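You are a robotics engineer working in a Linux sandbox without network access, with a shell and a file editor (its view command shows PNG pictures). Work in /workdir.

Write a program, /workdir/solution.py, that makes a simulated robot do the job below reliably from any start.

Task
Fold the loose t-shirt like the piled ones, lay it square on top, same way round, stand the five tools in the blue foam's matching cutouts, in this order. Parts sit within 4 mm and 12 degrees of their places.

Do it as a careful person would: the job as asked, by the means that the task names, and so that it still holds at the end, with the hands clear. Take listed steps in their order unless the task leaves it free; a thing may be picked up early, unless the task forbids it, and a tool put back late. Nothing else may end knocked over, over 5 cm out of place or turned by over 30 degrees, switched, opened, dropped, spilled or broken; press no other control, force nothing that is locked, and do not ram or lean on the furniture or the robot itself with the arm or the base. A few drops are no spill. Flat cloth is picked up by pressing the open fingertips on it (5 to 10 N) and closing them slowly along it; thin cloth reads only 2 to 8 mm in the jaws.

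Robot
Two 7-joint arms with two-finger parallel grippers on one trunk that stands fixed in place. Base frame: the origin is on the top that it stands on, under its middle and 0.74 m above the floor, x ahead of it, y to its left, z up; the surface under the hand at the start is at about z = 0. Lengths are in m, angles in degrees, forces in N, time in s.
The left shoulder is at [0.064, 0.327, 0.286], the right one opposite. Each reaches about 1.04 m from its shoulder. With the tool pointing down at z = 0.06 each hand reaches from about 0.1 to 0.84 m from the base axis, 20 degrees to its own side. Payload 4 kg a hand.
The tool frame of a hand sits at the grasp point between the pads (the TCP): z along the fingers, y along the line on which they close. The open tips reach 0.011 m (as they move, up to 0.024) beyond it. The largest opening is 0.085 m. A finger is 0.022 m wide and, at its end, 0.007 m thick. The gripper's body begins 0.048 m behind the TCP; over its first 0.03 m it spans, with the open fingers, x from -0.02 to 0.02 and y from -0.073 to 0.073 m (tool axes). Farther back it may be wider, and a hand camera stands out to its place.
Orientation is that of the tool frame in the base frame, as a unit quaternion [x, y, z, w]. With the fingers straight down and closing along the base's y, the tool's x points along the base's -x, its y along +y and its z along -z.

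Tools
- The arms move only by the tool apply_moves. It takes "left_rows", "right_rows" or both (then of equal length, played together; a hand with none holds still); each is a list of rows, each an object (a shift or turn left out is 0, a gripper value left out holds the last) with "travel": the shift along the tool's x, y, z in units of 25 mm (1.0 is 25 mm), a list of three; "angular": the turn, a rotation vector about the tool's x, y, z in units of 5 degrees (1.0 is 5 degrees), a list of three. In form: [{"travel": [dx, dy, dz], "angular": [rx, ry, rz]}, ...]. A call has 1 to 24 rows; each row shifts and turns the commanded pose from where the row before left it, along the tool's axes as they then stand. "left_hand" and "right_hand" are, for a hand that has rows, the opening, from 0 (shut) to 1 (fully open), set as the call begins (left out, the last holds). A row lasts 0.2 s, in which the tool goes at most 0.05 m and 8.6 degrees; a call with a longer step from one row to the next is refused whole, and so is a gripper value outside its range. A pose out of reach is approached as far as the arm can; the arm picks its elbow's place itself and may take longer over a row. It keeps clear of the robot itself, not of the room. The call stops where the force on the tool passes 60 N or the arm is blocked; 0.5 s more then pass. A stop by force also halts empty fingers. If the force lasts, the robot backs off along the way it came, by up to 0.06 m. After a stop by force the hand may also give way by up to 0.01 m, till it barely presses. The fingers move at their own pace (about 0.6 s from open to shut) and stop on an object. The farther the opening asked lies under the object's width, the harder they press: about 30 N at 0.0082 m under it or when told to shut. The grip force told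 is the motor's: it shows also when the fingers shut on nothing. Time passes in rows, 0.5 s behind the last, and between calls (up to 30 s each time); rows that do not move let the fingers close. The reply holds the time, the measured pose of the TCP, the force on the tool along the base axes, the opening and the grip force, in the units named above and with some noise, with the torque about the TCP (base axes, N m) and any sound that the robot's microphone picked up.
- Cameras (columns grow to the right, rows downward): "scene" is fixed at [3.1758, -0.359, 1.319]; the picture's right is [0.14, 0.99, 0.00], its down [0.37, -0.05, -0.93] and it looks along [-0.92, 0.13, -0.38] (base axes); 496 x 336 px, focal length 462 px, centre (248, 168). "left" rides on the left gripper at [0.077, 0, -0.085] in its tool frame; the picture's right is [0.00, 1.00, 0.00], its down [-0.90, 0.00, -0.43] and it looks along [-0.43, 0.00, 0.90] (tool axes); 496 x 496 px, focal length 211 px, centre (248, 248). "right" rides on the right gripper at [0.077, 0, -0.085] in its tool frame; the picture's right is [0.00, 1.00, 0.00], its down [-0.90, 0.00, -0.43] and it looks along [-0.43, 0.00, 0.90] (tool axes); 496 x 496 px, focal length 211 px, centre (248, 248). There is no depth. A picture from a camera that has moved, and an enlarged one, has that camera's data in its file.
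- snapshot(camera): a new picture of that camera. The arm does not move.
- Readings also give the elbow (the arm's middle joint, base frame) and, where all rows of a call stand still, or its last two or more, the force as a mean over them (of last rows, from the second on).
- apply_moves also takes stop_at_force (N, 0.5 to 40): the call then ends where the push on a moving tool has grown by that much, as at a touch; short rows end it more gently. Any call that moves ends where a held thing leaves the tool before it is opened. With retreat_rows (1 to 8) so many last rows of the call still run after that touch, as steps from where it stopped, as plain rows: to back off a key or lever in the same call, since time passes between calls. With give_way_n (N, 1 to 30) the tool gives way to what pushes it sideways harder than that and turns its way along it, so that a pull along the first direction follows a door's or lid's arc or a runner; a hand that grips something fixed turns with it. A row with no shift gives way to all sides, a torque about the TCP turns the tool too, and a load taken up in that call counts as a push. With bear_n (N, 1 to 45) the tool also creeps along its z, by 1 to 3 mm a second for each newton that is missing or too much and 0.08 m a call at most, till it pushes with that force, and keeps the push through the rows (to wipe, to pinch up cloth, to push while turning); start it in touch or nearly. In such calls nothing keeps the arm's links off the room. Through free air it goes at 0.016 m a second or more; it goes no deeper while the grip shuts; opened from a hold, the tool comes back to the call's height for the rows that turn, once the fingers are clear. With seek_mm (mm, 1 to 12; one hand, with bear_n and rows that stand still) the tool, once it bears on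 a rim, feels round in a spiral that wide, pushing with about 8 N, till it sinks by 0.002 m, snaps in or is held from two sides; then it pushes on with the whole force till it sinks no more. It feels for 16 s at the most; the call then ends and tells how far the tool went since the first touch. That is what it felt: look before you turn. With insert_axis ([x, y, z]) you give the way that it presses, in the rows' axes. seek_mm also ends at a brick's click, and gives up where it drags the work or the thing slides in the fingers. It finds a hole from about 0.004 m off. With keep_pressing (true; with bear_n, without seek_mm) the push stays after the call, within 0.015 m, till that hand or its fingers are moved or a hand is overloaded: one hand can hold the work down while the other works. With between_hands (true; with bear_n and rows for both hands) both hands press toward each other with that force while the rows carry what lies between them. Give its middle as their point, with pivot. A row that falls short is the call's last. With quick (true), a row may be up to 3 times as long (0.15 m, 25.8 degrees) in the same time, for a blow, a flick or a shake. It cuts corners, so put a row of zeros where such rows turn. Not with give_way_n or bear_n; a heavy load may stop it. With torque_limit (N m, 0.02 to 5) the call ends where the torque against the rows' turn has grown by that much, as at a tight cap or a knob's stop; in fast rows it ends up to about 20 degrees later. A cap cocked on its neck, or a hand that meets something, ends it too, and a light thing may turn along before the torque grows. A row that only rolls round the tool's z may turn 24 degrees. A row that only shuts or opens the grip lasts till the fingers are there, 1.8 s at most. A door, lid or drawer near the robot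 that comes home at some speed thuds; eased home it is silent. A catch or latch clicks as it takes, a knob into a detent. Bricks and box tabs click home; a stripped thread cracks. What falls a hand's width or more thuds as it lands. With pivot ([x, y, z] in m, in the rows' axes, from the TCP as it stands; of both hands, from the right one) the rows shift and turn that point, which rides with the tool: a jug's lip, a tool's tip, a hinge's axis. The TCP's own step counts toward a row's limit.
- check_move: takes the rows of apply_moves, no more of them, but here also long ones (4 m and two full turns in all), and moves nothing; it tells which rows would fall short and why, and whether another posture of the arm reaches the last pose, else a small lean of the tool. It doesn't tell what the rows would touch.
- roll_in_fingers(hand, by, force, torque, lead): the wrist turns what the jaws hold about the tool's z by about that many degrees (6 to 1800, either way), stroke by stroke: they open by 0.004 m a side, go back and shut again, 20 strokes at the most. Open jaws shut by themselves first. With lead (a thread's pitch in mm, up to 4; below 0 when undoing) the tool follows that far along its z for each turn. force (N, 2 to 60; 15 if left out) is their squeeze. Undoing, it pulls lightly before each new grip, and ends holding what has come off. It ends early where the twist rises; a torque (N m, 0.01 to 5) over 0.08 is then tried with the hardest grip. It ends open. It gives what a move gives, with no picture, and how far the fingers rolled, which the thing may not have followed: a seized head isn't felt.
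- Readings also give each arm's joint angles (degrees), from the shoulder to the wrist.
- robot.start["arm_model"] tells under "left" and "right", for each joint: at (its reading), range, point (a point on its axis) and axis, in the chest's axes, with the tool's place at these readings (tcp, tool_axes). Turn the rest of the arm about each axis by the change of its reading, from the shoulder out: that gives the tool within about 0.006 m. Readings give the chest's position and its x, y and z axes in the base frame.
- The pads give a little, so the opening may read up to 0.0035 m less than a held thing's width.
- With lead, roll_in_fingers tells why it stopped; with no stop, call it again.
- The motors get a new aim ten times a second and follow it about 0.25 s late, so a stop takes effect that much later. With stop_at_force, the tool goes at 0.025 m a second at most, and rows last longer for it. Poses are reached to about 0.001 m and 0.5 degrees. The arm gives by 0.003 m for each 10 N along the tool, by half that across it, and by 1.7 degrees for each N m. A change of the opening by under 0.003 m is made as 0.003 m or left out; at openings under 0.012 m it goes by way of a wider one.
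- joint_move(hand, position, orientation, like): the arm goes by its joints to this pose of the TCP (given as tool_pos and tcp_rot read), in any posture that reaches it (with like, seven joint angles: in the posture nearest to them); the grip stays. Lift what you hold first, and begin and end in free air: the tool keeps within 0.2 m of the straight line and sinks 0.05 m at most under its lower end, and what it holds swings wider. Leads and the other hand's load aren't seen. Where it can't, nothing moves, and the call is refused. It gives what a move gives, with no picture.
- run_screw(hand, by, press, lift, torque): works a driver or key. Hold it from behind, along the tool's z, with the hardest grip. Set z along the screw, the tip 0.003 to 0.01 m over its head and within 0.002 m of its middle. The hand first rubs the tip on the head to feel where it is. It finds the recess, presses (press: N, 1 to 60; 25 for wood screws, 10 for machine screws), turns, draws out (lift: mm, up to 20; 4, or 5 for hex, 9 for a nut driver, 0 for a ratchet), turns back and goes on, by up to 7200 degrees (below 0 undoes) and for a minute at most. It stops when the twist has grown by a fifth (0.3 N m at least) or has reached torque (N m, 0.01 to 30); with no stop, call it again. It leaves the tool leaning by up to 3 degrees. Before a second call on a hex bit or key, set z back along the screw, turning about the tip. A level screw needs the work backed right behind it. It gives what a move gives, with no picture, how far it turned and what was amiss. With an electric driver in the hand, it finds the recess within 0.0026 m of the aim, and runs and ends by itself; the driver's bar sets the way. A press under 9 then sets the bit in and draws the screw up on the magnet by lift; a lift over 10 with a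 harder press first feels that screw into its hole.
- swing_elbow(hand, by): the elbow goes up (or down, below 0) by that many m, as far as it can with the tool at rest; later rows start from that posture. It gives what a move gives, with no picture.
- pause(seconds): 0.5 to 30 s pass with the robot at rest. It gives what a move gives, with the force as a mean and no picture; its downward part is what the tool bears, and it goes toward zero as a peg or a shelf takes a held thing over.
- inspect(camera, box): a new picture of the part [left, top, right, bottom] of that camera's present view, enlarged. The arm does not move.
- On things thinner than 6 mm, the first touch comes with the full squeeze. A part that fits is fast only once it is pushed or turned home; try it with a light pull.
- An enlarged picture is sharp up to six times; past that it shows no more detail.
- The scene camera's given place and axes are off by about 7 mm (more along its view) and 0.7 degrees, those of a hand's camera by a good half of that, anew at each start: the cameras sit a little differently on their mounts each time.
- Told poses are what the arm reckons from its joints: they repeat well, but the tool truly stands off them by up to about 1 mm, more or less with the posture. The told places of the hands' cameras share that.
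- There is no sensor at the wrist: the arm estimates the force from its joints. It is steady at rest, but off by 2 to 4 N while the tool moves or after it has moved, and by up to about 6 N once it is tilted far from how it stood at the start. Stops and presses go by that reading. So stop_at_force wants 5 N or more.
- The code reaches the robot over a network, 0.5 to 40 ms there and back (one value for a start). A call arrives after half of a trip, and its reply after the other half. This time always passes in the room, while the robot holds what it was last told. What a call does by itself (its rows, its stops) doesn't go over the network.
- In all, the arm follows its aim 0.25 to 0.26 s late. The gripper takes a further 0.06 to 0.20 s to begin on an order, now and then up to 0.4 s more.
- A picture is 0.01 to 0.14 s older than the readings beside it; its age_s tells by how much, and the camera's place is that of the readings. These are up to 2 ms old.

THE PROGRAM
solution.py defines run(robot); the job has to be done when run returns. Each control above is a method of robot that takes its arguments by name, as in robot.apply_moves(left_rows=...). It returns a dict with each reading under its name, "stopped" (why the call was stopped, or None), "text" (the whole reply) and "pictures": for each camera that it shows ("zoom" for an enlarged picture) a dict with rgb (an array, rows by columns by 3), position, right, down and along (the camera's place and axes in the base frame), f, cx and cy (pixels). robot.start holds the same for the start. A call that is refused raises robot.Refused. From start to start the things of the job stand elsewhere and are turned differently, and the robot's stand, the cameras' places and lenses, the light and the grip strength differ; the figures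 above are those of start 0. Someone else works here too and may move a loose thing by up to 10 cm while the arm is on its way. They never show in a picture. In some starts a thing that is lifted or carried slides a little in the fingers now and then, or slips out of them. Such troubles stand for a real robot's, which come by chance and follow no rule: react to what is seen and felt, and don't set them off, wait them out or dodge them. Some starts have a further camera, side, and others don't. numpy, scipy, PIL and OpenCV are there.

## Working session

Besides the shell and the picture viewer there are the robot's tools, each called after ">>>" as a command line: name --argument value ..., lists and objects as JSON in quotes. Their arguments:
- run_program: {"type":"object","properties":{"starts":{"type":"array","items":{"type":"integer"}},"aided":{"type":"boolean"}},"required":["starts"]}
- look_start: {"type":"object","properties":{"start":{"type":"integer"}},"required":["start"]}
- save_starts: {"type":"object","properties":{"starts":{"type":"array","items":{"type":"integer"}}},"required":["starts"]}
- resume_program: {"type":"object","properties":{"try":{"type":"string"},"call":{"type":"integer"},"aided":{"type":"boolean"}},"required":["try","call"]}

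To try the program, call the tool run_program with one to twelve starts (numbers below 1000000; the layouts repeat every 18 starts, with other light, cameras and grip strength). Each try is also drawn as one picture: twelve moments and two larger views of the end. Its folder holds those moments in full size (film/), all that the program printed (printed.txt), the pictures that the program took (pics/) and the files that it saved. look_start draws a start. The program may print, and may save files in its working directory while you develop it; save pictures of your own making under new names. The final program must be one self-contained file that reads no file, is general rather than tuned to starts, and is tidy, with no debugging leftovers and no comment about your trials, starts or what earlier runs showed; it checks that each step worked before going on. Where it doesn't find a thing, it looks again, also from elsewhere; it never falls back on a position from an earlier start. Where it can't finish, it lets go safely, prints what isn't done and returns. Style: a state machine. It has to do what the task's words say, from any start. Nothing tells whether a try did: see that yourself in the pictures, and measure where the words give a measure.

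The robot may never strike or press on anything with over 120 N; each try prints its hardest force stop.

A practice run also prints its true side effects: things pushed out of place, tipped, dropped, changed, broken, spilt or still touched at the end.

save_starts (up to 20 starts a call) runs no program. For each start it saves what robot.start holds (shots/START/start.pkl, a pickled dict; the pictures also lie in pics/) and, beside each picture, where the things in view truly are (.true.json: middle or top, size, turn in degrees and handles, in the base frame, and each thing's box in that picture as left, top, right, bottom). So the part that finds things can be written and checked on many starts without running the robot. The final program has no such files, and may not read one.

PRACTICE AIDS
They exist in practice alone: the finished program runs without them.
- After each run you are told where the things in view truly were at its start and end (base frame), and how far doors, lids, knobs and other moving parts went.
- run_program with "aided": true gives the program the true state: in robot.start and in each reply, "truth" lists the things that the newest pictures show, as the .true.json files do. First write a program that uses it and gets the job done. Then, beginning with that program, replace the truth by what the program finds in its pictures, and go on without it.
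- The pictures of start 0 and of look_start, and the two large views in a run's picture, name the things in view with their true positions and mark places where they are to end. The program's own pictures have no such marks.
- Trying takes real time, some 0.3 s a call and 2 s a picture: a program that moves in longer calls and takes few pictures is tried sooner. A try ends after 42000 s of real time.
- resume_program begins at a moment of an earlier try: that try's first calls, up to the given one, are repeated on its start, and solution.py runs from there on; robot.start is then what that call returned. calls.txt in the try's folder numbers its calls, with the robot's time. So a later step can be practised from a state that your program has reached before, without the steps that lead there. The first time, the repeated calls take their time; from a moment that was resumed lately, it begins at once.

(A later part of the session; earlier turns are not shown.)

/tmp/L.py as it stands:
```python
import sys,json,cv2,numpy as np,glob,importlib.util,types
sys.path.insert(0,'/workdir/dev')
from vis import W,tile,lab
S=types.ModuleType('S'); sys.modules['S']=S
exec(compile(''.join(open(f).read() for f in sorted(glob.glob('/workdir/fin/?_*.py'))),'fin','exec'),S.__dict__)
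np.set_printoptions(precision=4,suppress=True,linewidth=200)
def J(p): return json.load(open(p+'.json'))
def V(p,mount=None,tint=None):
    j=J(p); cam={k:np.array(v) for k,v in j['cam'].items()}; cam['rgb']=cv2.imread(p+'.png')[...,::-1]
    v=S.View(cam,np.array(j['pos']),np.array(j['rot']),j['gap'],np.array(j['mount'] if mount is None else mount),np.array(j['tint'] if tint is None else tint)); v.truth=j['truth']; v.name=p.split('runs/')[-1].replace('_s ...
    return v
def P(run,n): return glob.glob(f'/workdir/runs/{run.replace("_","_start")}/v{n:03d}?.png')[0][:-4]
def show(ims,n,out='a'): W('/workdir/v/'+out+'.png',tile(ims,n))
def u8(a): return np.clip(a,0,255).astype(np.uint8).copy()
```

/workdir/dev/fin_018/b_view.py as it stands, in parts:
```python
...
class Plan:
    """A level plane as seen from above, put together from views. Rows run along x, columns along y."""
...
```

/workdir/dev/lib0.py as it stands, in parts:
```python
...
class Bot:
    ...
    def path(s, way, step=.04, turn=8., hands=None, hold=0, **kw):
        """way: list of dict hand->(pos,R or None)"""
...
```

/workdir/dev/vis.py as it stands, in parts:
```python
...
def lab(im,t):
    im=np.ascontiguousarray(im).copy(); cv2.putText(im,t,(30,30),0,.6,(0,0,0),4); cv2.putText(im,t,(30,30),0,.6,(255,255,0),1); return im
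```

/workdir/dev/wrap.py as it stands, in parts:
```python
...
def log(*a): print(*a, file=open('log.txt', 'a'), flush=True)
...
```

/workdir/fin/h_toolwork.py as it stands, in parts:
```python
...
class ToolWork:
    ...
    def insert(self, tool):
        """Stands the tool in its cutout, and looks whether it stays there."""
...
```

```bash
cd /workdir; cat fin/i_fold.py fin/d_cloth.py
```

```text
# ----------------------------------------------------------------------------------- folding

SHIRT_LENGTH = 0.654        # from the hem to the collar's tips, less what the fold takes
HEM_GRIP_WIDTH, SHOULDER_GRIP_WIDTH = 0.429, 0.37
HALF_FOLD_LENGTH = 0.364
HALVE_RISE = 0.01           # of the left shoulder over the right one: it lengthens the side that is folded first
SIDE_LINE = 0.138           # from the shirt's middle to the line by which it is hung for the side folds
FOLD_GRIP, FOLD_STRETCH = 0.028, 0.012
FOLD_LEAN = 30              # the right hand has to lean this much over the pile, so it takes the fold leaning
LOST_GAP, WEAK_SQUEEZE = 0.0012, 12

# Ways of the fingertips in the drapes. SPREAD: (x, z, share of the sag that a bunched corner is given).
SPREAD_UP = [(0.38, 0.49, 0.7), (0.275, 0.705, 1)]
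SPREAD_DOWN = [(0.285, 0.675, 1), (0.485, 0.55, 1), (0.605, 0.37, 1), (0.5, 0.25, 1), (0.6, 0.13, 0.7), (0.54, 0.05, 0)]
HALVE_UP = [(0.31, 0.4), (0.235, 0.635)]
HALVE_DOWN = [(0.255, 0.59), (0.465, 0.485), (0.605, 0.285), (0.42, 0.125)]
PILE_OUT = [(-0.1, 0.555), (0.157, 0.32)]       # (across the pile, z)
PILE_BACK = [(-0.12, 0.054)]


def pair(middle, across, width, z, facings, step=LONG_STEP, rise=0.0):
    """Poses of both hands on a line; the left one lies toward the heading across, and is higher by rise."""
    half = (width * heading(across) + rise * Z) / 2
    return {hand: Pose(at_height(middle, z) + SIDE[hand] * half, facing, step=step)
            for hand, facing in zip(HANDS, facings)}


def leaning(poses, tilt, yaw):
    """The poses, with the right hand tilted against the heading yaw, and across it as its reach calls for."""
    tip = poses['right'].tip + 0.011 * np.sin(np.radians(tilt)) * Z
    extra = block(range(-30, 31), range(-35, 36), (0,))
    leans = (extra + tilt * X) @ turn(Z * (yaw + 180)).T
    toll = 20 * arm_angles('right', tip, leans)[3] + np.linalg.norm(extra * (2, 1, 0), axis=1)
    return {**poses, 'right': replace(poses['right'], tip=tip, lean=leans[np.argmin(toll)])}


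class Folding:
    """The three drapes that fold the shirt."""

    def __init__(self, scene):
        self.scene, self.rig = scene, scene.rig
        self.holds = False
        self.hem_depth = 0.09       # how far under the collar's tips the hem of the halved shirt lies

    def pinch(self, places, facings, opening, force, tilt=0):
        """Takes up the cloth at a place for each hand; gives the middle between the grips, and their distance."""
        def poses(z, step):
            return leaning({hand: Pose(at_height(places[hand], z), facing, step=step)
                            for hand, facing in zip(HANDS, facings)}, tilt, facings[0])

        goals = poses(0.16, LONG_STEP)
        for hand in sorted(HANDS, key=lambda h: -apart(goals[h].tip, self.rig.tip(OTHER[h]))):
            self.rig.travel(hand, goals[hand])
        low = 0.008 + fingertip_reach(opening) - TCP_TO_TIP
        self.rig.move(poses(0.06, LONG_STEP), poses(low, 0.025), fingers=opening)
        if any(self.scene.shirt.has_moved(self.rig.view(hand), places[hand]) for hand in HANDS):
            raise Setback('the shirt has moved')
        self.rig.stay(HANDS, rows=5, bear_n=force)
        self.rig.stay(HANDS, fingers=0, bear_n=force)
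        for _ in range(3):
            weak = [hand for hand in HANDS if self.rig.squeeze(hand) < WEAK_SQUEEZE]
            if weak:
                self.rig.stay(weak, fingers=0.0125)
                self.rig.stay(weak, fingers=0)
        self.holds = True
        self.check_hold()
        tips = [self.rig.tip(hand) for hand in HANDS]
        return at_height(np.mean(tips, axis=0), 0), apart(*tips)

    def check_hold(self):
        if min(self.rig.gap(hand) for hand in HANDS) < LOST_GAP:
            raise Setback('the shirt is not in both hands')

    def drape(self, *legs, settle=0):
        self.rig.move(*legs, settle=settle)
        self.check_hold()

    def let_go(self, opening=0.04):
        self.rig.stay(HANDS, fingers=opening)
        self.holds = False
        self.rig.move({hand: Pose(self.rig.tip(hand) + 0.12 * Z) for hand in HANDS})

    def put_down(self):
        """Lowers whatever of the shirt is held onto the table."""
        tips = {hand: self.rig.tip(hand) for hand in HANDS}
        middle, height = np.mean(list(tips.values()), axis=0), min(tip[2] for tip in tips.values())
        if height > 0.1:
            shift = vec(0.45, 0.05) - middle if height > 0.2 else 0 * Z
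            with suppress(Setback):
                self.rig.move({hand: Pose(at_height(tip + shift, 0.06), step=0.035) for hand, tip in tips.items()})
        self.let_go()

    def spread(self):
        """Hangs the shirt by its hem and lays its shoulders down flat, with the rest in pleats behind them."""
        shirt = self.scene.look_at_shirt(vec(0.44, 0.26))
        corners, yaw = shirt.hem_corners()
        if not 0.3 < apart(*corners.values()) < 0.48 or abs(yaw) > 35:
            raise Setback('the hem is not in view')
        sag = {hand: 0.055 * (shirt.roughness(corners[hand]) > 0.19) for hand in HANDS}
        places = {hand: corners[hand] - turn(Z * yaw) @ vec(0.02, 0.012 * SIDE[hand]) for hand in HANDS}
        middle, width = self.pinch(places, (yaw, yaw), 0.042, 7)

        def legs(way, step):
            return [{hand: Pose(vec(x, 0.01 + SIDE[hand] * HEM_GRIP_WIDTH / 2, z - share * sag[hand]), 0, step=step)
                     for hand in HANDS} for x, z, share in way]

        self.drape(pair(middle, yaw + 90, width + 0.015, 0.06, (yaw, yaw)))
        self.drape(pair(vec(0.48, 0.11), 90, 0.41, 0.28, (0, 0)), *legs(SPREAD_UP, LONG_STEP), settle=2)
        self.drape(*legs(SPREAD_DOWN, 0.04))
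        self.let_go(WIDE_OPEN)

    def halve(self):
        """Hangs the shirt by its shoulders, lays its lower half down and the upper half back over it."""
        collar, yaw = self.scene.look_at_shirt(vec(0.4, 0.0)).collar(0.006)
        depth = neckline(SHOULDER_GRIP_WIDTH / 2) + 0.02
        places = {hand: collar + turn(Z * yaw) @ vec(depth, SIDE[hand] * SHOULDER_GRIP_WIDTH / 2) for hand in HANDS}
        middle, width = self.pinch(places, (yaw - 180, yaw + 180), 0.042, 7)
        facings, y = (-180, 180), -0.015
        self.drape(pair(middle + 0.02 * X, yaw + 90, width, 0.15, facings),
                   *(pair(vec(x, y), 90, width, z, facings, rise=HALVE_RISE) for x, z in HALVE_UP), settle=2)
        self.drape(*(pair(vec(x, y), 90, width, z, facings, 0.042, HALVE_RISE) for x, z in HALVE_DOWN))
        lower = Cloth([self.rig.view(hand) for hand in HANDS], vec(0.35, y), 0.003)
        left, right = (lower.span(vec(0, y + side * SIDE_LINE), X)[0] for side in (1, -1))
        skew = np.clip(np.degrees((right - left) / (2 * SIDE_LINE)), -3.5, 3.5)
        tips = (left + right) / 2 - (2 * HALF_FOLD_LENGTH - SHIRT_LENGTH)
        end = np.clip(tips + depth - 0.007, 0.255, 0.33)
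        self.drape(pair(vec(end, y), 90 + skew, width, 0.012, facings, 0.04))
        self.let_go()
        collar, yaw, _ = self.look_at_half()
        self.hem_depth = (vec(right, y - SIDE_LINE) - collar) @ heading(yaw)

    def look_at_half(self):
        """The halved shirt's collar, the heading from there to its stripe, and its length."""
        shirt = self.scene.look_at_shirt(vec(0.4, -0.015))
        collar, stripes = shirt.collar(0.012)[0], shirt.stripes()
        if not stripes:
            raise Setback('the halved shirt does not lie flat')
        yaw = (angle_of(stripes[0].centre - collar) + wrap(stripes[0].yaw + 90, 180)) / 2
        return collar, yaw, shirt.span(collar, heading(yaw))[1]

    def lay_on_pile(self):
        """Hangs the halved shirt by a line beside its middle and drapes it on the pile, sides underneath."""
        collar, yaw, length = self.look_at_half()
        line = collar - SIDE_LINE * heading(yaw + 90)
        shoulder, fold = self.scene.shirt.span(line, heading(yaw))
        near, far = max(shoulder + 0.018, self.hem_depth + 0.014), fold - FOLD_GRIP
        places = {'left': line + near * heading(yaw), 'right': line + far * heading(yaw)}
        pile = self.scene.pile
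        middle, width = self.pinch(places, (yaw, yaw + 175), 0.06, 10, FOLD_LEAN)
        target = pile.centre + (near + far - length) / 2 * heading(pile.yaw)

        def line_at(place, turned, z, step=0.045):
            poses = pair(place, turned + 180, width + FOLD_STRETCH, z, (turned, turned + 175), step)
            return leaning(poses, FOLD_LEAN, turned)

        def over_pile(across, z):
            return line_at(target + across * heading(pile.yaw + 90), pile.yaw, z, 0.04)

        self.drape(line_at(middle, yaw, 0.1), line_at(middle + 0.04 * Y, -45, 0.27),
                   line_at(vec(0.36, 0.04), pile.yaw, 0.45), line_at(vec(0.3, 0.17), pile.yaw, 0.59))
        self.drape(over_pile(-0.13, 0.59), settle=2)
        for way in (PILE_OUT, PILE_BACK):
            self.drape(*(over_pile(across, z) for across, z in way))
        self.scene.shirt, self.scene.pile_top = None, 0.09
        self.let_go(0.034)
        self.rig.move({'right': Pose(vec(0.42, 0.1, 0.25), 60)}, {'right': ASIDE['right']})

    def check(self):
        """Whether the folded shirt lies square on the pile, by its outline and its stripe."""
        pile = self.scene.pile
        packet = Cloth([self.scene.look('left', pile.centre, 0.34, 0)], pile.centre, 0.06)
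        beyond = (abs(pile.local(packet.outline)) - (FOLDED_LENGTH / 2, FOLDED_WIDTH / 2)).max(axis=1)
        centred = any(abs(pile.local(stripe.centre) - (STRIPE_ON_PILE, 0)).max() < 0.025 for stripe in packet.stripes())
        if np.percentile(beyond, 95) > 0.015 or beyond.max() > 0.03 or not centred:
            raise Setback('the shirt does not lie square on the pile')


# ------------------------------------------------------------------------------------- cloth

# The top edge of a flat shirt: distance from its middle line, and from the collar's tips downward.
NECKLINE = np.array([[0, 0.016], [0.04, 0.012], [0.074, 0], [0.093, 0.017], [0.13, 0.027], [0.205, 0.055]])
FOLDED_LENGTH, FOLDED_WIDTH, PILE_TOP = 0.372, 0.286, 0.039
STRIPE_ON_PILE = 0.093      # from the pile's middle toward its folded end


def neckline(across):
    return np.interp(abs(across), *NECKLINE.T)


class Cloth:
    """The patch of cloth that lies nearest to a place, leaving out the rectangle besides."""

    def __init__(self, views, place, z, besides=None):
        self.plan = plan = Plan(views, around(place, 0.42), z)
        mask = plan.mask('cloth', 'red') & inside(plan.grid, TABLE, -0.06)
        if besides:
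            mask &= besides.distance(plan.grid) > 0.02
        patches = [c for c in outlines(opened(closed(mask, 5), 3)) if cv2.contourArea(c) * plan.cell ** 2 > 0.02]
        if not patches:
            raise Setback('no shirt is in view')
        pixel = tuple((place - plan.origin)[1::-1] / plan.cell)
        contour = max(patches, key=lambda c: cv2.pointPolygonTest(c, pixel, True))
        self.mask = plan.filled(contour)
        self.outline = plan.points(contour) * (1, 1, 0)
        self.depths = plan.cell * (distance_transform_edt(self.mask) - distance_transform_edt(~self.mask))

    def depth(self, points):
        """How far the points lie inside the outline; below 0 outside it."""
        cells = np.moveaxis(np.atleast_2d(points - self.plan.origin)[..., :2], -1, 0) / self.plan.cell
        return map_coordinates(self.depths, cells, order=1, mode='nearest')

    def distance(self, points):
        return np.maximum(-self.depth(points), 0)

    def span(self, point, direction):
        """From where to where the cloth reaches along a line through the point."""
        steps = np.arange(-0.6, 0.6, self.plan.cell)
        covered = steps[self.depth(point + np.outer(steps, direction)) > 0]
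        if not len(covered):
            raise Setback('the shirt is not where it should be')
        return covered[0], covered[-1]

    def has_moved(self, view, place):
        """Whether a later view shows the edge near a place elsewhere."""
        plan = Plan([view], around(place, 0.09), self.plan.origin[2], 0.002)
        depth = self.depth(plan.grid)
        wrong = (plan.mask('cloth') & (depth < -0.012)) | (plan.mask('table') & (depth > 0.012))
        return opened(wrong & inside(plan.grid, TABLE), 5).sum() * plan.cell ** 2 > 0.0004

    def roughness(self, point):
        """How much the shading varies near the point: folds show in it."""
        near = (self.depths > 0.002) & (np.linalg.norm((self.plan.grid - point)[..., :2], axis=2) < 0.04)
        light = self.plan.rgb[near][:, 1]
        return light.std() / light.mean()

    def hem_corners(self):
        """The two corners of the far edge, by the hand that takes them."""
        yaw = 0.0
        for _ in range(2):
            corners = {hand: self.outline[np.argmax(self.outline @ heading(yaw + 45 * SIDE[hand]))] for hand in HANDS}
            yaw = angle_of(corners['left'] - corners['right']) - 90
        return corners, yaw

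    def collar(self, tolerance):
        """The point between the collar's tips, at the near edge, and the heading from there down the shirt."""
        across = np.linspace(-0.16, 0.16, 81)
        template = np.column_stack([neckline(across), across, 0 * across])

        def misfit(pose):
            return self.depth(vec(*pose[:2]) + template @ turn(Z * pose[2]).T)

        middle = self.plan.grid[self.mask].mean(axis=0) * (1, 1, 0)
        near_edge = [middle + y * Y + self.span(middle + y * Y, X)[0] * X for y in np.arange(-0.08, 0.081, 0.01)]
        guesses = [(x - neckline(0), y, yaw) for x, y, _ in near_edge for yaw in range(-20, 21, 4)]
        best = min(guesses, key=lambda pose: np.minimum(abs(misfit(pose)), 0.01).sum())
        pose = least_squares(misfit, best, x_scale=(0.01, 0.01, 3), loss='soft_l1', f_scale=0.003).x
        if abs(misfit(pose)).mean() > tolerance:
            raise Setback('the collar does not lie flat')
        return vec(*pose[:2]), pose[2]

    def stripes(self):
        """The white chest stripes that lie flat."""
        white = self.mask & ~self.plan.mask('cloth', 'red') & (self.plan.tones[..., 1] > 0)
        stripes = [patch_of(self.plan.points(contour), 2) for contour in outlines(opened(white, 7))]
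        return [stripe for stripe in stripes if 0.19 < stripe.length < 0.26 and 0.02 < stripe.width < 0.06]


def find_pile(view, place):
    """The bare pile, known by its stripe, with its yaw from collar to fold; or None."""
    cloth = Cloth([view], place, PILE_TOP)
    unit = block(np.linspace(-1, 1, 15), np.linspace(-1, 1, 15), (0,))
    half = vec(FOLDED_LENGTH, FOLDED_WIDTH) / 2
    core, border = unit * (half - vec(0.035, 0.025)), unit[abs(unit).max(axis=1) == 1] * (half + 0.04)

    def merit(pile):
        covered = [np.mean(cloth.depth(pile.centre + points @ turn(Z * pile.yaw).T) > 0) for points in (core, border)]
        return covered[0] - covered[1] / 2

    piles = [Patch(stripe.centre - STRIPE_ON_PILE * heading(yaw), yaw, FOLDED_LENGTH, FOLDED_WIDTH)
             for stripe in cloth.stripes() for yaw in (stripe.yaw + 90, stripe.yaw - 90)]
    return max((pile for pile in piles if merit(pile) > 0.75), key=merit, default=None)


def find_stack(view, expected):
    """The pile with a further shirt on it, known by its outline; or None."""
    stack = patch_of(Cloth([view], expected.centre, PILE_TOP).outline, 1)
    stack.yaw = expected.yaw + wrap(stack.yaw - expected.yaw, 180)
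    return stack if abs(stack.length - FOLDED_LENGTH) < 0.07 and abs(stack.width - FOLDED_WIDTH) < 0.07 else None
```

```bash
cd /workdir; cat dev/x2.py; cat /tmp/pk.py /tmp/pt.py; python3 /tmp/pt.py 017 | cut -c1-220; python3 /tmp/pk.py 4 $(for s in 0 1 3 4 7 8 9 13 14 15 16 43 187 2 5 6 10 11 12 17 61; do [ -d runs/017_start$s ] && echo 017_$s; done)
```

```text
def shirt_log(tag): log('   T', tag, {k: v for k, v in D['truth'].get('crew t-shirt', {}).items() if k not in ('box', 'name')})
def variant(key):
    global FOLD_LEAN
    FOLD_LEAN = 35 if key in (1, 6, 10, 12, 16, 61) else 30
    D['pat'] = {0: 0, 1: 0, 2: 1, 6: 1, 8: 2, 10: 2, 11: 3, 12: 3, 15: 0, 16: 1, 17: 2, 61: 3}.get(key, 0)
    log('VAR', FOLD_LEAN, D['pat'])
def _draped(s, r, *a):
    D['k'] += 1; shirt_log(f"{D['state']} {D['k']}")
    c = np.mean([s.rig.tip(h) for h in HANDS], axis=0)
    if D['state'] == 'lay_on_pile' and c[1] > .2: watch(s.rig, f"w{D['k']:02d}", (c[0], c[1], c[2] * .6), .3 + c[2] / 2)
spy(Folding, 'drape', _draped)
def oblique(job, tag='o'):
    p = job.scene.pile; rig = job.rig
    watch(rig, 'w' + tag, at_height(p.centre, .05), .3)
    for k, (hand, tip, f) in enumerate((('left', p.centre + .12 * heading(p.yaw + 90) + .14 * Z, p.yaw + 90), ('left', p.centre + .2 * heading(p.yaw) + .14 * Z, p.yaw))):
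        with suppress(Setback):
            rig.travel(hand, Pose(tip, handy(hand, tip, f, 360))); rig.view(hand); log('   oblique', f"v{D['n']:03d}")
    shirt_log('packet' if tag == 'o' else 'patted'); log('   slabs', D.get('slabs'))
def pat(job, u, v, gap, turned, force, drag=None):
    p = job.scene.pile; rig = job.rig; place = p.centre + turn(Z * p.yaw) @ vec(u, v); f = handy('left', place, p.yaw + turned)
    def at(z, step=LONG_STEP, d=0 * Z): return {'left': Pose(at_height(place + d, z), f, 0 * Z, step)}
    rig.move(at(.13), fingers=gap); rig.move(at(.11), at(.058 + fingertip_reach(gap) - TCP_TO_TIP, .02))
    if force: rig.stay(['left'], rows=4, bear_n=force)
    z = rig.tip('left')[2]
    if drag: rig.move(at(z + .004), at(z + .004, .01, turn(Z * p.yaw) @ vec(*drag)))
    rig.move({'left': Pose(at_height(rig.tip('left'), .11), step=.015)}, {'left': Pose(at_height(rig.tip('left'), .15))}, settle=1)
    rig.view('left'); log('   PAT', (u, v, gap, turned, force, drag), 'z', round(z, 4), 'top', D['truth']['crew t-shirt']['top_z'])
def pats(job):
    oblique(job)
    plans = [[(.165, .115, 0, 0, 10), (.13, .12, 0, 0, 10), (.165, .08, 0, 0, 10)],
             [(.14, .125, .05, 90, 15), (.06, .125, .05, 90, 15), (.165, .09, .05, 0, 15)],
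             [(.17, .135, 0, 0, 10), (.13, .135, 0, 0, 10), (.165, .115, 0, 0, 20)],
             [(.165, .09, 0, 0, 6, (0, .045)), (.12, .09, 0, 0, 6, (0, .045)), (.12, .12, 0, 0, 6, (.055, 0))]][D['pat']]
    with suppress(Setback):
        for a in plans: pat(job, *a)
    oblique(job, 'p')
    with suppress(Setback): job.scene.look('left', job.scene.pile.centre, 0.34, 0); log('   topview', f"v{D['n']:03d}")
AFTER['check_fold'] = lambda job: None if 'check_fold' in SKIP else pats(job)
AFTER['retire'] = lambda job: (watch(job.rig, 'wend', (.25, .74, .05), .3), shirt_log('end'))
from L import *
import re
def packet(run,cell=.0008):
    L=open(f'/workdir/runs/{run.replace("_","_start")}/log.txt').read().split('\n')
    i=[k for k,l in enumerate(L) if l.startswith('STATE check_fold')]
    if not i: return None
    n0=int(L[i[0]].split()[-1])
    fs=sorted(f for f in glob.glob(f'/workdir/runs/{run.replace("_","_start")}/v???l.png') if int(f[-8:-5])>n0)
    v=V(fs[0][:-4])
    t=sorted([t for t in v.truth if t['name'].startswith('folded')],key=lambda t:-t['centre'][2])
    pl=[l for l in L[:i[0]] if l.startswith('   pile')][-1]
    m=re.match(r'\s+pile v\d+ \[([^\]]*)\] (\S+)',pl); c=np.array(m[1].split(),float); yaw=float(m[2])
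    plan=S.Plan([v],S.around(c,.24),.055,cell); im=u8(plan.rgb)
    R=S.turn(S.Z*yaw)
    for e,col in ((0,(0,255,0)),(.015,(0,255,255))):
        pts=np.array([c+R@S.vec(a*(.186+e),b*(.143+e)) for a,b in ((1,1),(1,-1),(-1,-1),(-1,1))])
        cv2.polylines(im,[((pts-plan.origin)[:,1::-1]/cell).astype(np.int32)],True,col,1)
    pts=np.array([c+R@S.vec(a*.2,0) for a in (1,-1)]); cv2.polylines(im,[((pts-plan.origin)[:,1::-1]/cell).astype(np.int32)],False,(0,255,0),1)
    return lab(im,run)
if __name__=='__main__':
    show([p for p in map(packet,sys.argv[2:]) if p is not None],int(sys.argv[1]))
from L import *
import re
for d in sorted(glob.glob(f'/workdir/runs/{sys.argv[1]}_start*')):
    L=open(d+'/log.txt').read().split('\n'); T=[l for l in L if l.startswith('   T packet')]
    if not T or not any(l.startswith('STATE check_fold') for l in L): continue
    t=eval(T[0][T[0].index('{'):]); s=[l for l in L if l.startswith('   slabs')][0]; s=eval(s[9:])[0]
    p=S.Patch(np.array(s['centre']),S.wrap(s['yaw']-90+87,180)-87,.372,.286)
    e=[l for l in L if l.startswith('   T end')]; e=e and eval(e[0][e[0].index('{'):])
    print(d[-6:],'top',t['top_z'],e and e['top_z'],'mid',(p.local(np.array(t['centre']))*1000).round(),'neck',(p.local(np.array(t['neck']))*1000).round(),'corners',[(*(p.local(np.array(c))*1000).round().astype(int).tolist(),int(c[2]*1000)) for c in t['corners']])
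start0 top 0.1 0.085 mid [14. -7.] neck [-152.   -0.] corners [(-156, -136, 67), (154, -138, 58), (156, 149, 52), (-139, 140, 53)]
start1 top 0.096 0.088 mid [5. 3.] neck [-163.   -8.] corners [(-145, -137, 63), (165, -126, 69), (123, 143, 44), (-148, 141, 60)]
tart10 top 0.095 0.095 mid [ 3. -3.] neck [-164.  -17.] corners [(-150, -153, 63), (152, -143, 61), (128, 130, 48), (-160, 135, 54)]
tart11 top 0.083 0.087 mid [18. -4.] neck [-161.    8.] corners [(-154, -128, 72), (159, -138, 53), (194, 108, 76), (-152, 132, 58)]
tart12 top 0.1 0.087 mid [16. -0.] neck [-160.    8.] corners [(-144, -146, 63), (167, -131, 61), (181, 103, 79), (-148, 143, 53)]
tart16 top 0.109 0.095 mid [ 18. -11.] neck [-159.    1.] corners [(-146, -147, 55), (161, -140, 60), (152, 116, 46), (-145, 141, 49)]
tart17 top 0.098 0.08 mid [12. -6.] neck [-168.   -4.] corners [(-157, -145, 58), (165, -136, 62), (152, 122, 68), (-156, 140, 50)]
start2 top 0.096 0.087 mid [14. -6.] neck [-162.    8.] corners [(-152, -147, 55), (162, -138, 70), (138, 144, 81), (-146, 139, 51)]
start6 top 0.091 0.082 mid [12.  0.] neck [-163.    5.] corners [(-155, -135, 67), (149, -138, 68), (157, 128, 43), (-153, 141, 63)]
tart61 top 0.102 0.086 mid [18. -1.] neck [-152.    4.] corners [(-143, -143, 67), (152, -134, 51), (161, 118, 48), (-142, 144, 59)]
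start8 top 0.095 [] mid [15.  1.] neck [-150.   -4.] corners [(-143, -143, 60), (162, -134, 61), (159, 144, 43), (-142, 140, 59)]
```

View /workdir/v/a.png

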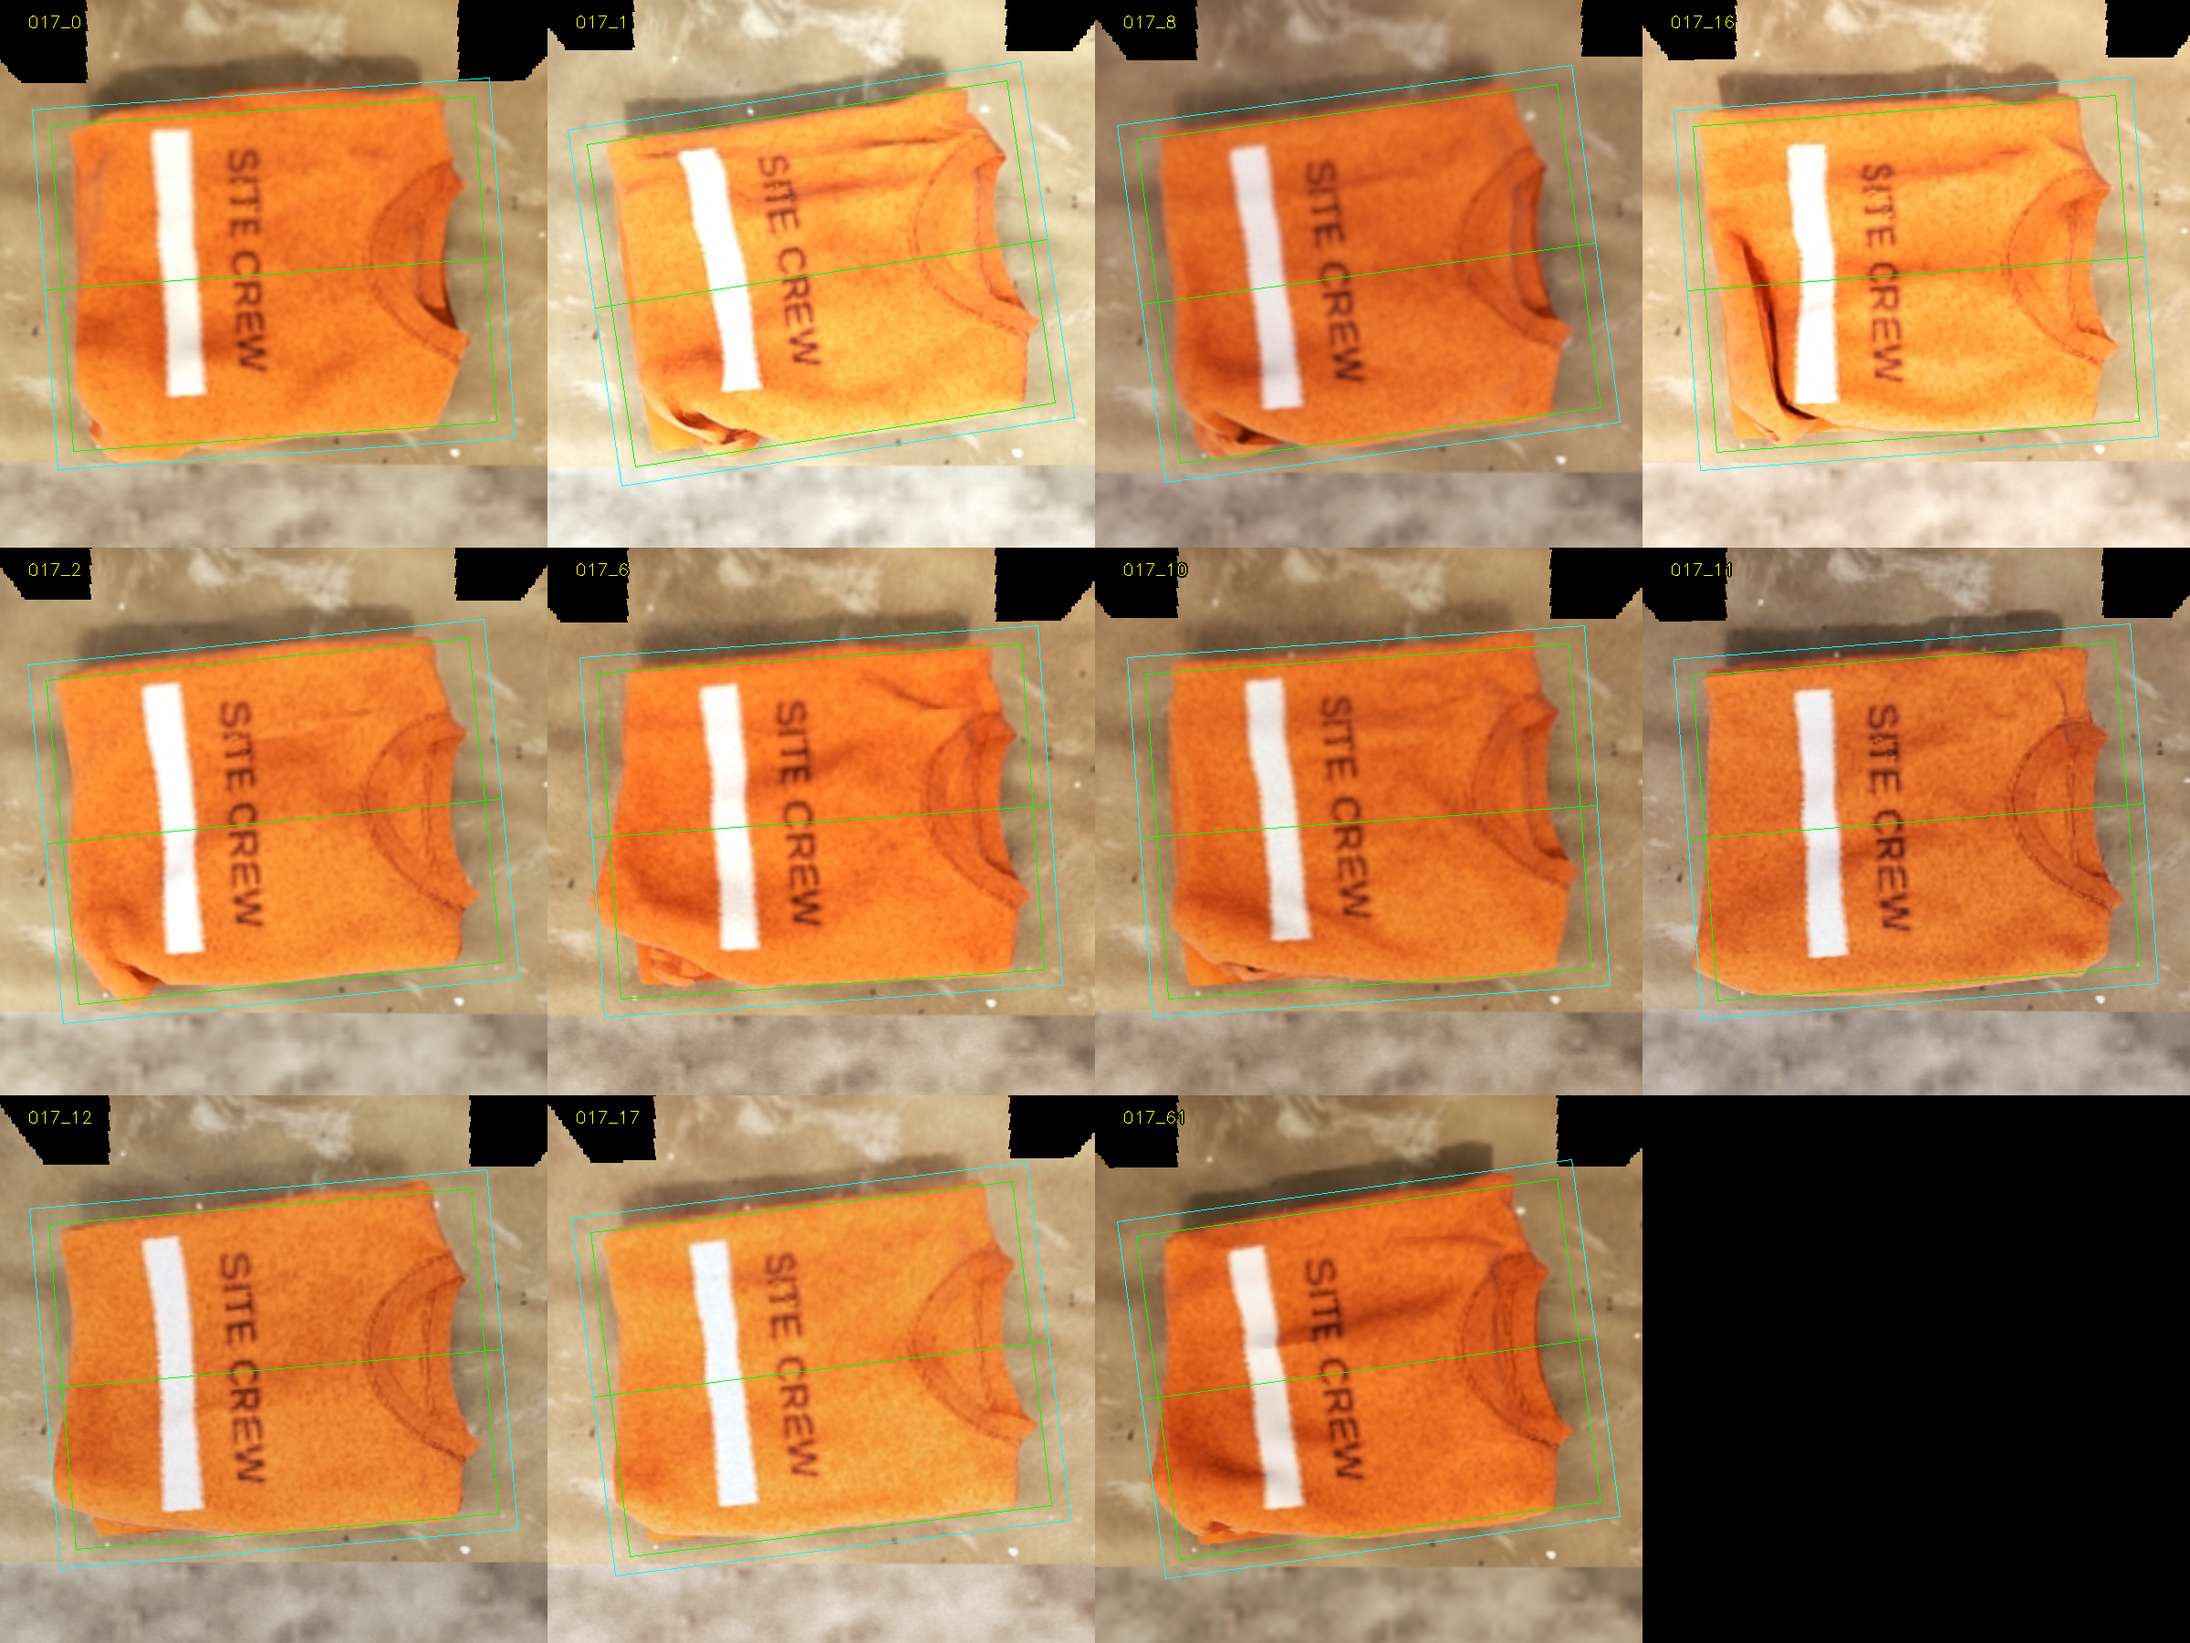

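```bash
cd /workdir; cat /tmp/wv.py /tmp/ob.py; cat > /tmp/hv.py <<'E'
import sys,re; sys.path.insert(0,'/tmp')
from L import *
ims=[]
for run in sys.argv[2:]:
    L=open(f'/workdir/runs/{run.replace("_","_start")}/log.txt').read().split('\n')
    i=[k for k,l in enumerate(L) if l.startswith('STATE lay_on_pile')][-1]
    l=[l for l in L[i:] if l.startswith('   SHIRT')][0]; n=int(l.split()[1][1:])
    plan=S.Plan([V(P(run,n-1)),V(P(run,n))],(.2,.68,-.42,.40),.005,.0014)
    ims.append(lab(u8(plan.rgb),run))
show(ims,int(sys.argv[1]))
E
python3 /tmp/hv.py 3 017_0 017_11 017_12 017_17 017_8 017_61 017_6 017_10 017_1 017_2 017_16; grep -h 'STATE' runs/017_start0/log.txt; grep -A3 'STATE' runs/017_start0/log.txt | grep -o 'real=[0-9]*' | tr '\n' ' '
```

```text
from L import *
ims=[]
for run in sys.argv[1:]:
    d=f'/workdir/runs/{run.replace("_","_start")}/'
    for f in sorted(glob.glob(d+'w[01]*.png')): ims.append(lab(cv2.resize(cv2.imread(f)[...,::-1],(640,435)),run+f[-7:-4]))
show(ims,3)
from L import *
import os,re
ims=[]
for run in sys.argv[1:]:
    d=f'/workdir/runs/{run.replace("_","_start")}/'; L=open(d+'log.txt').read().split('\n')
    for l in L:
        if l.startswith('   oblique'): ims.append(lab(cv2.resize(u8(V(P(run,int(l.split()[1][1:]))).rgb)[:400],(496,400)),run))
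    for w in ('wo','wend'):
        ims.append(cv2.resize(cv2.imread(d+w+'.png')[...,::-1],(496,400)) if os.path.exists(d+w+'.png') else np.zeros((400,496,3),np.uint8))
show(ims,4)
STATE calibrate call 0
STATE survey call 45
STATE park_tools call 66
STATE clear_foam call 140
STATE spread call 161
STATE halve call 180
STATE fetch_pile call 214
STATE lay_on_pile call 241
STATE check_fold call 263
STATE return_pile call 292
STATE return_foam call 307
STATE stand_tools call 325
STATE retire call 486
real=21 real=24 real=44 real=188 real=197 real=258 real=265 real=591 real=598 real=665 real=673 real=2010 real=2014 real=4533 real=4552 real=4554 real=4788 real=4796 real=6944 real=6953 real=7706 real=7717 real=8181 real=8190 real=8252 real=8264 real=8957 
```

View /workdir/v/a.png

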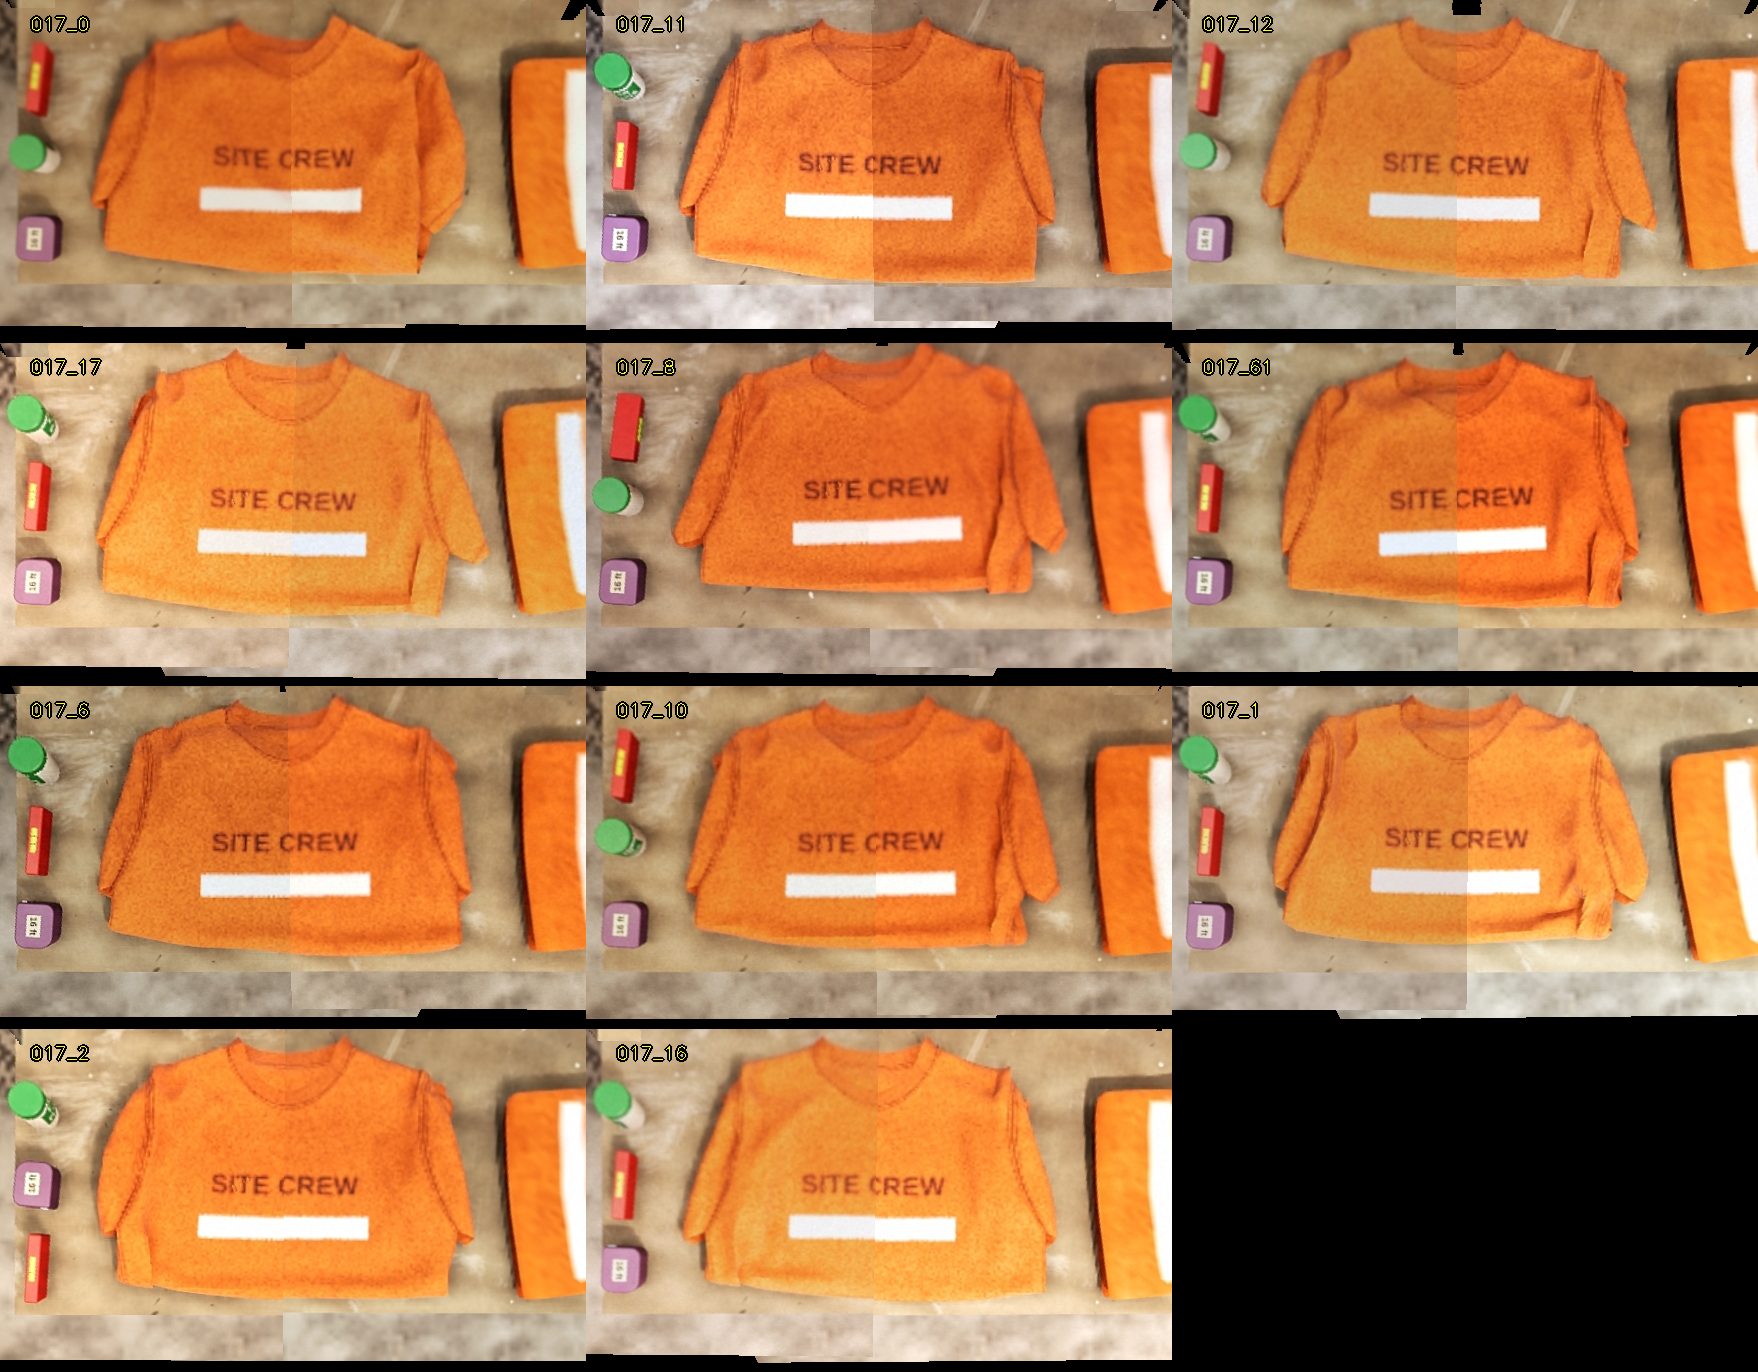

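```bash
cd /workdir; cat > /tmp/ob3.py <<'E'
import sys,os; sys.path.insert(0,'/tmp')
from L import *
ims=[]
for run in sys.argv[1:]:
    d=f'/workdir/runs/{run.replace("_","_start")}/'; L=open(d+'log.txt').read().split('\n')
    ob=[int(l.split()[1][1:]) for l in L if l.startswith('   oblique')]
    for n in (ob[1],ob[3]): ims.append(lab(cv2.resize(u8(V(P(run,n)).rgb)[100:400],(496,300)),run))
    for w in ('wo','wend'):
        if os.path.exists(d+w+'.png'):
            im=cv2.imread(d+w+'.png')[...,::-1]; h,w_=im.shape[:2]; ims.append(cv2.resize(im[h//6:-h//6,w_//10:-w_//10],(496,300)))
        else: ims.append(np.zeros((300,496,3),np.uint8))
show(ims,4)
E
python3 /tmp/ob3.py 017_0 017_1 017_11 017_17 017_61
```

```text
(no output)
```

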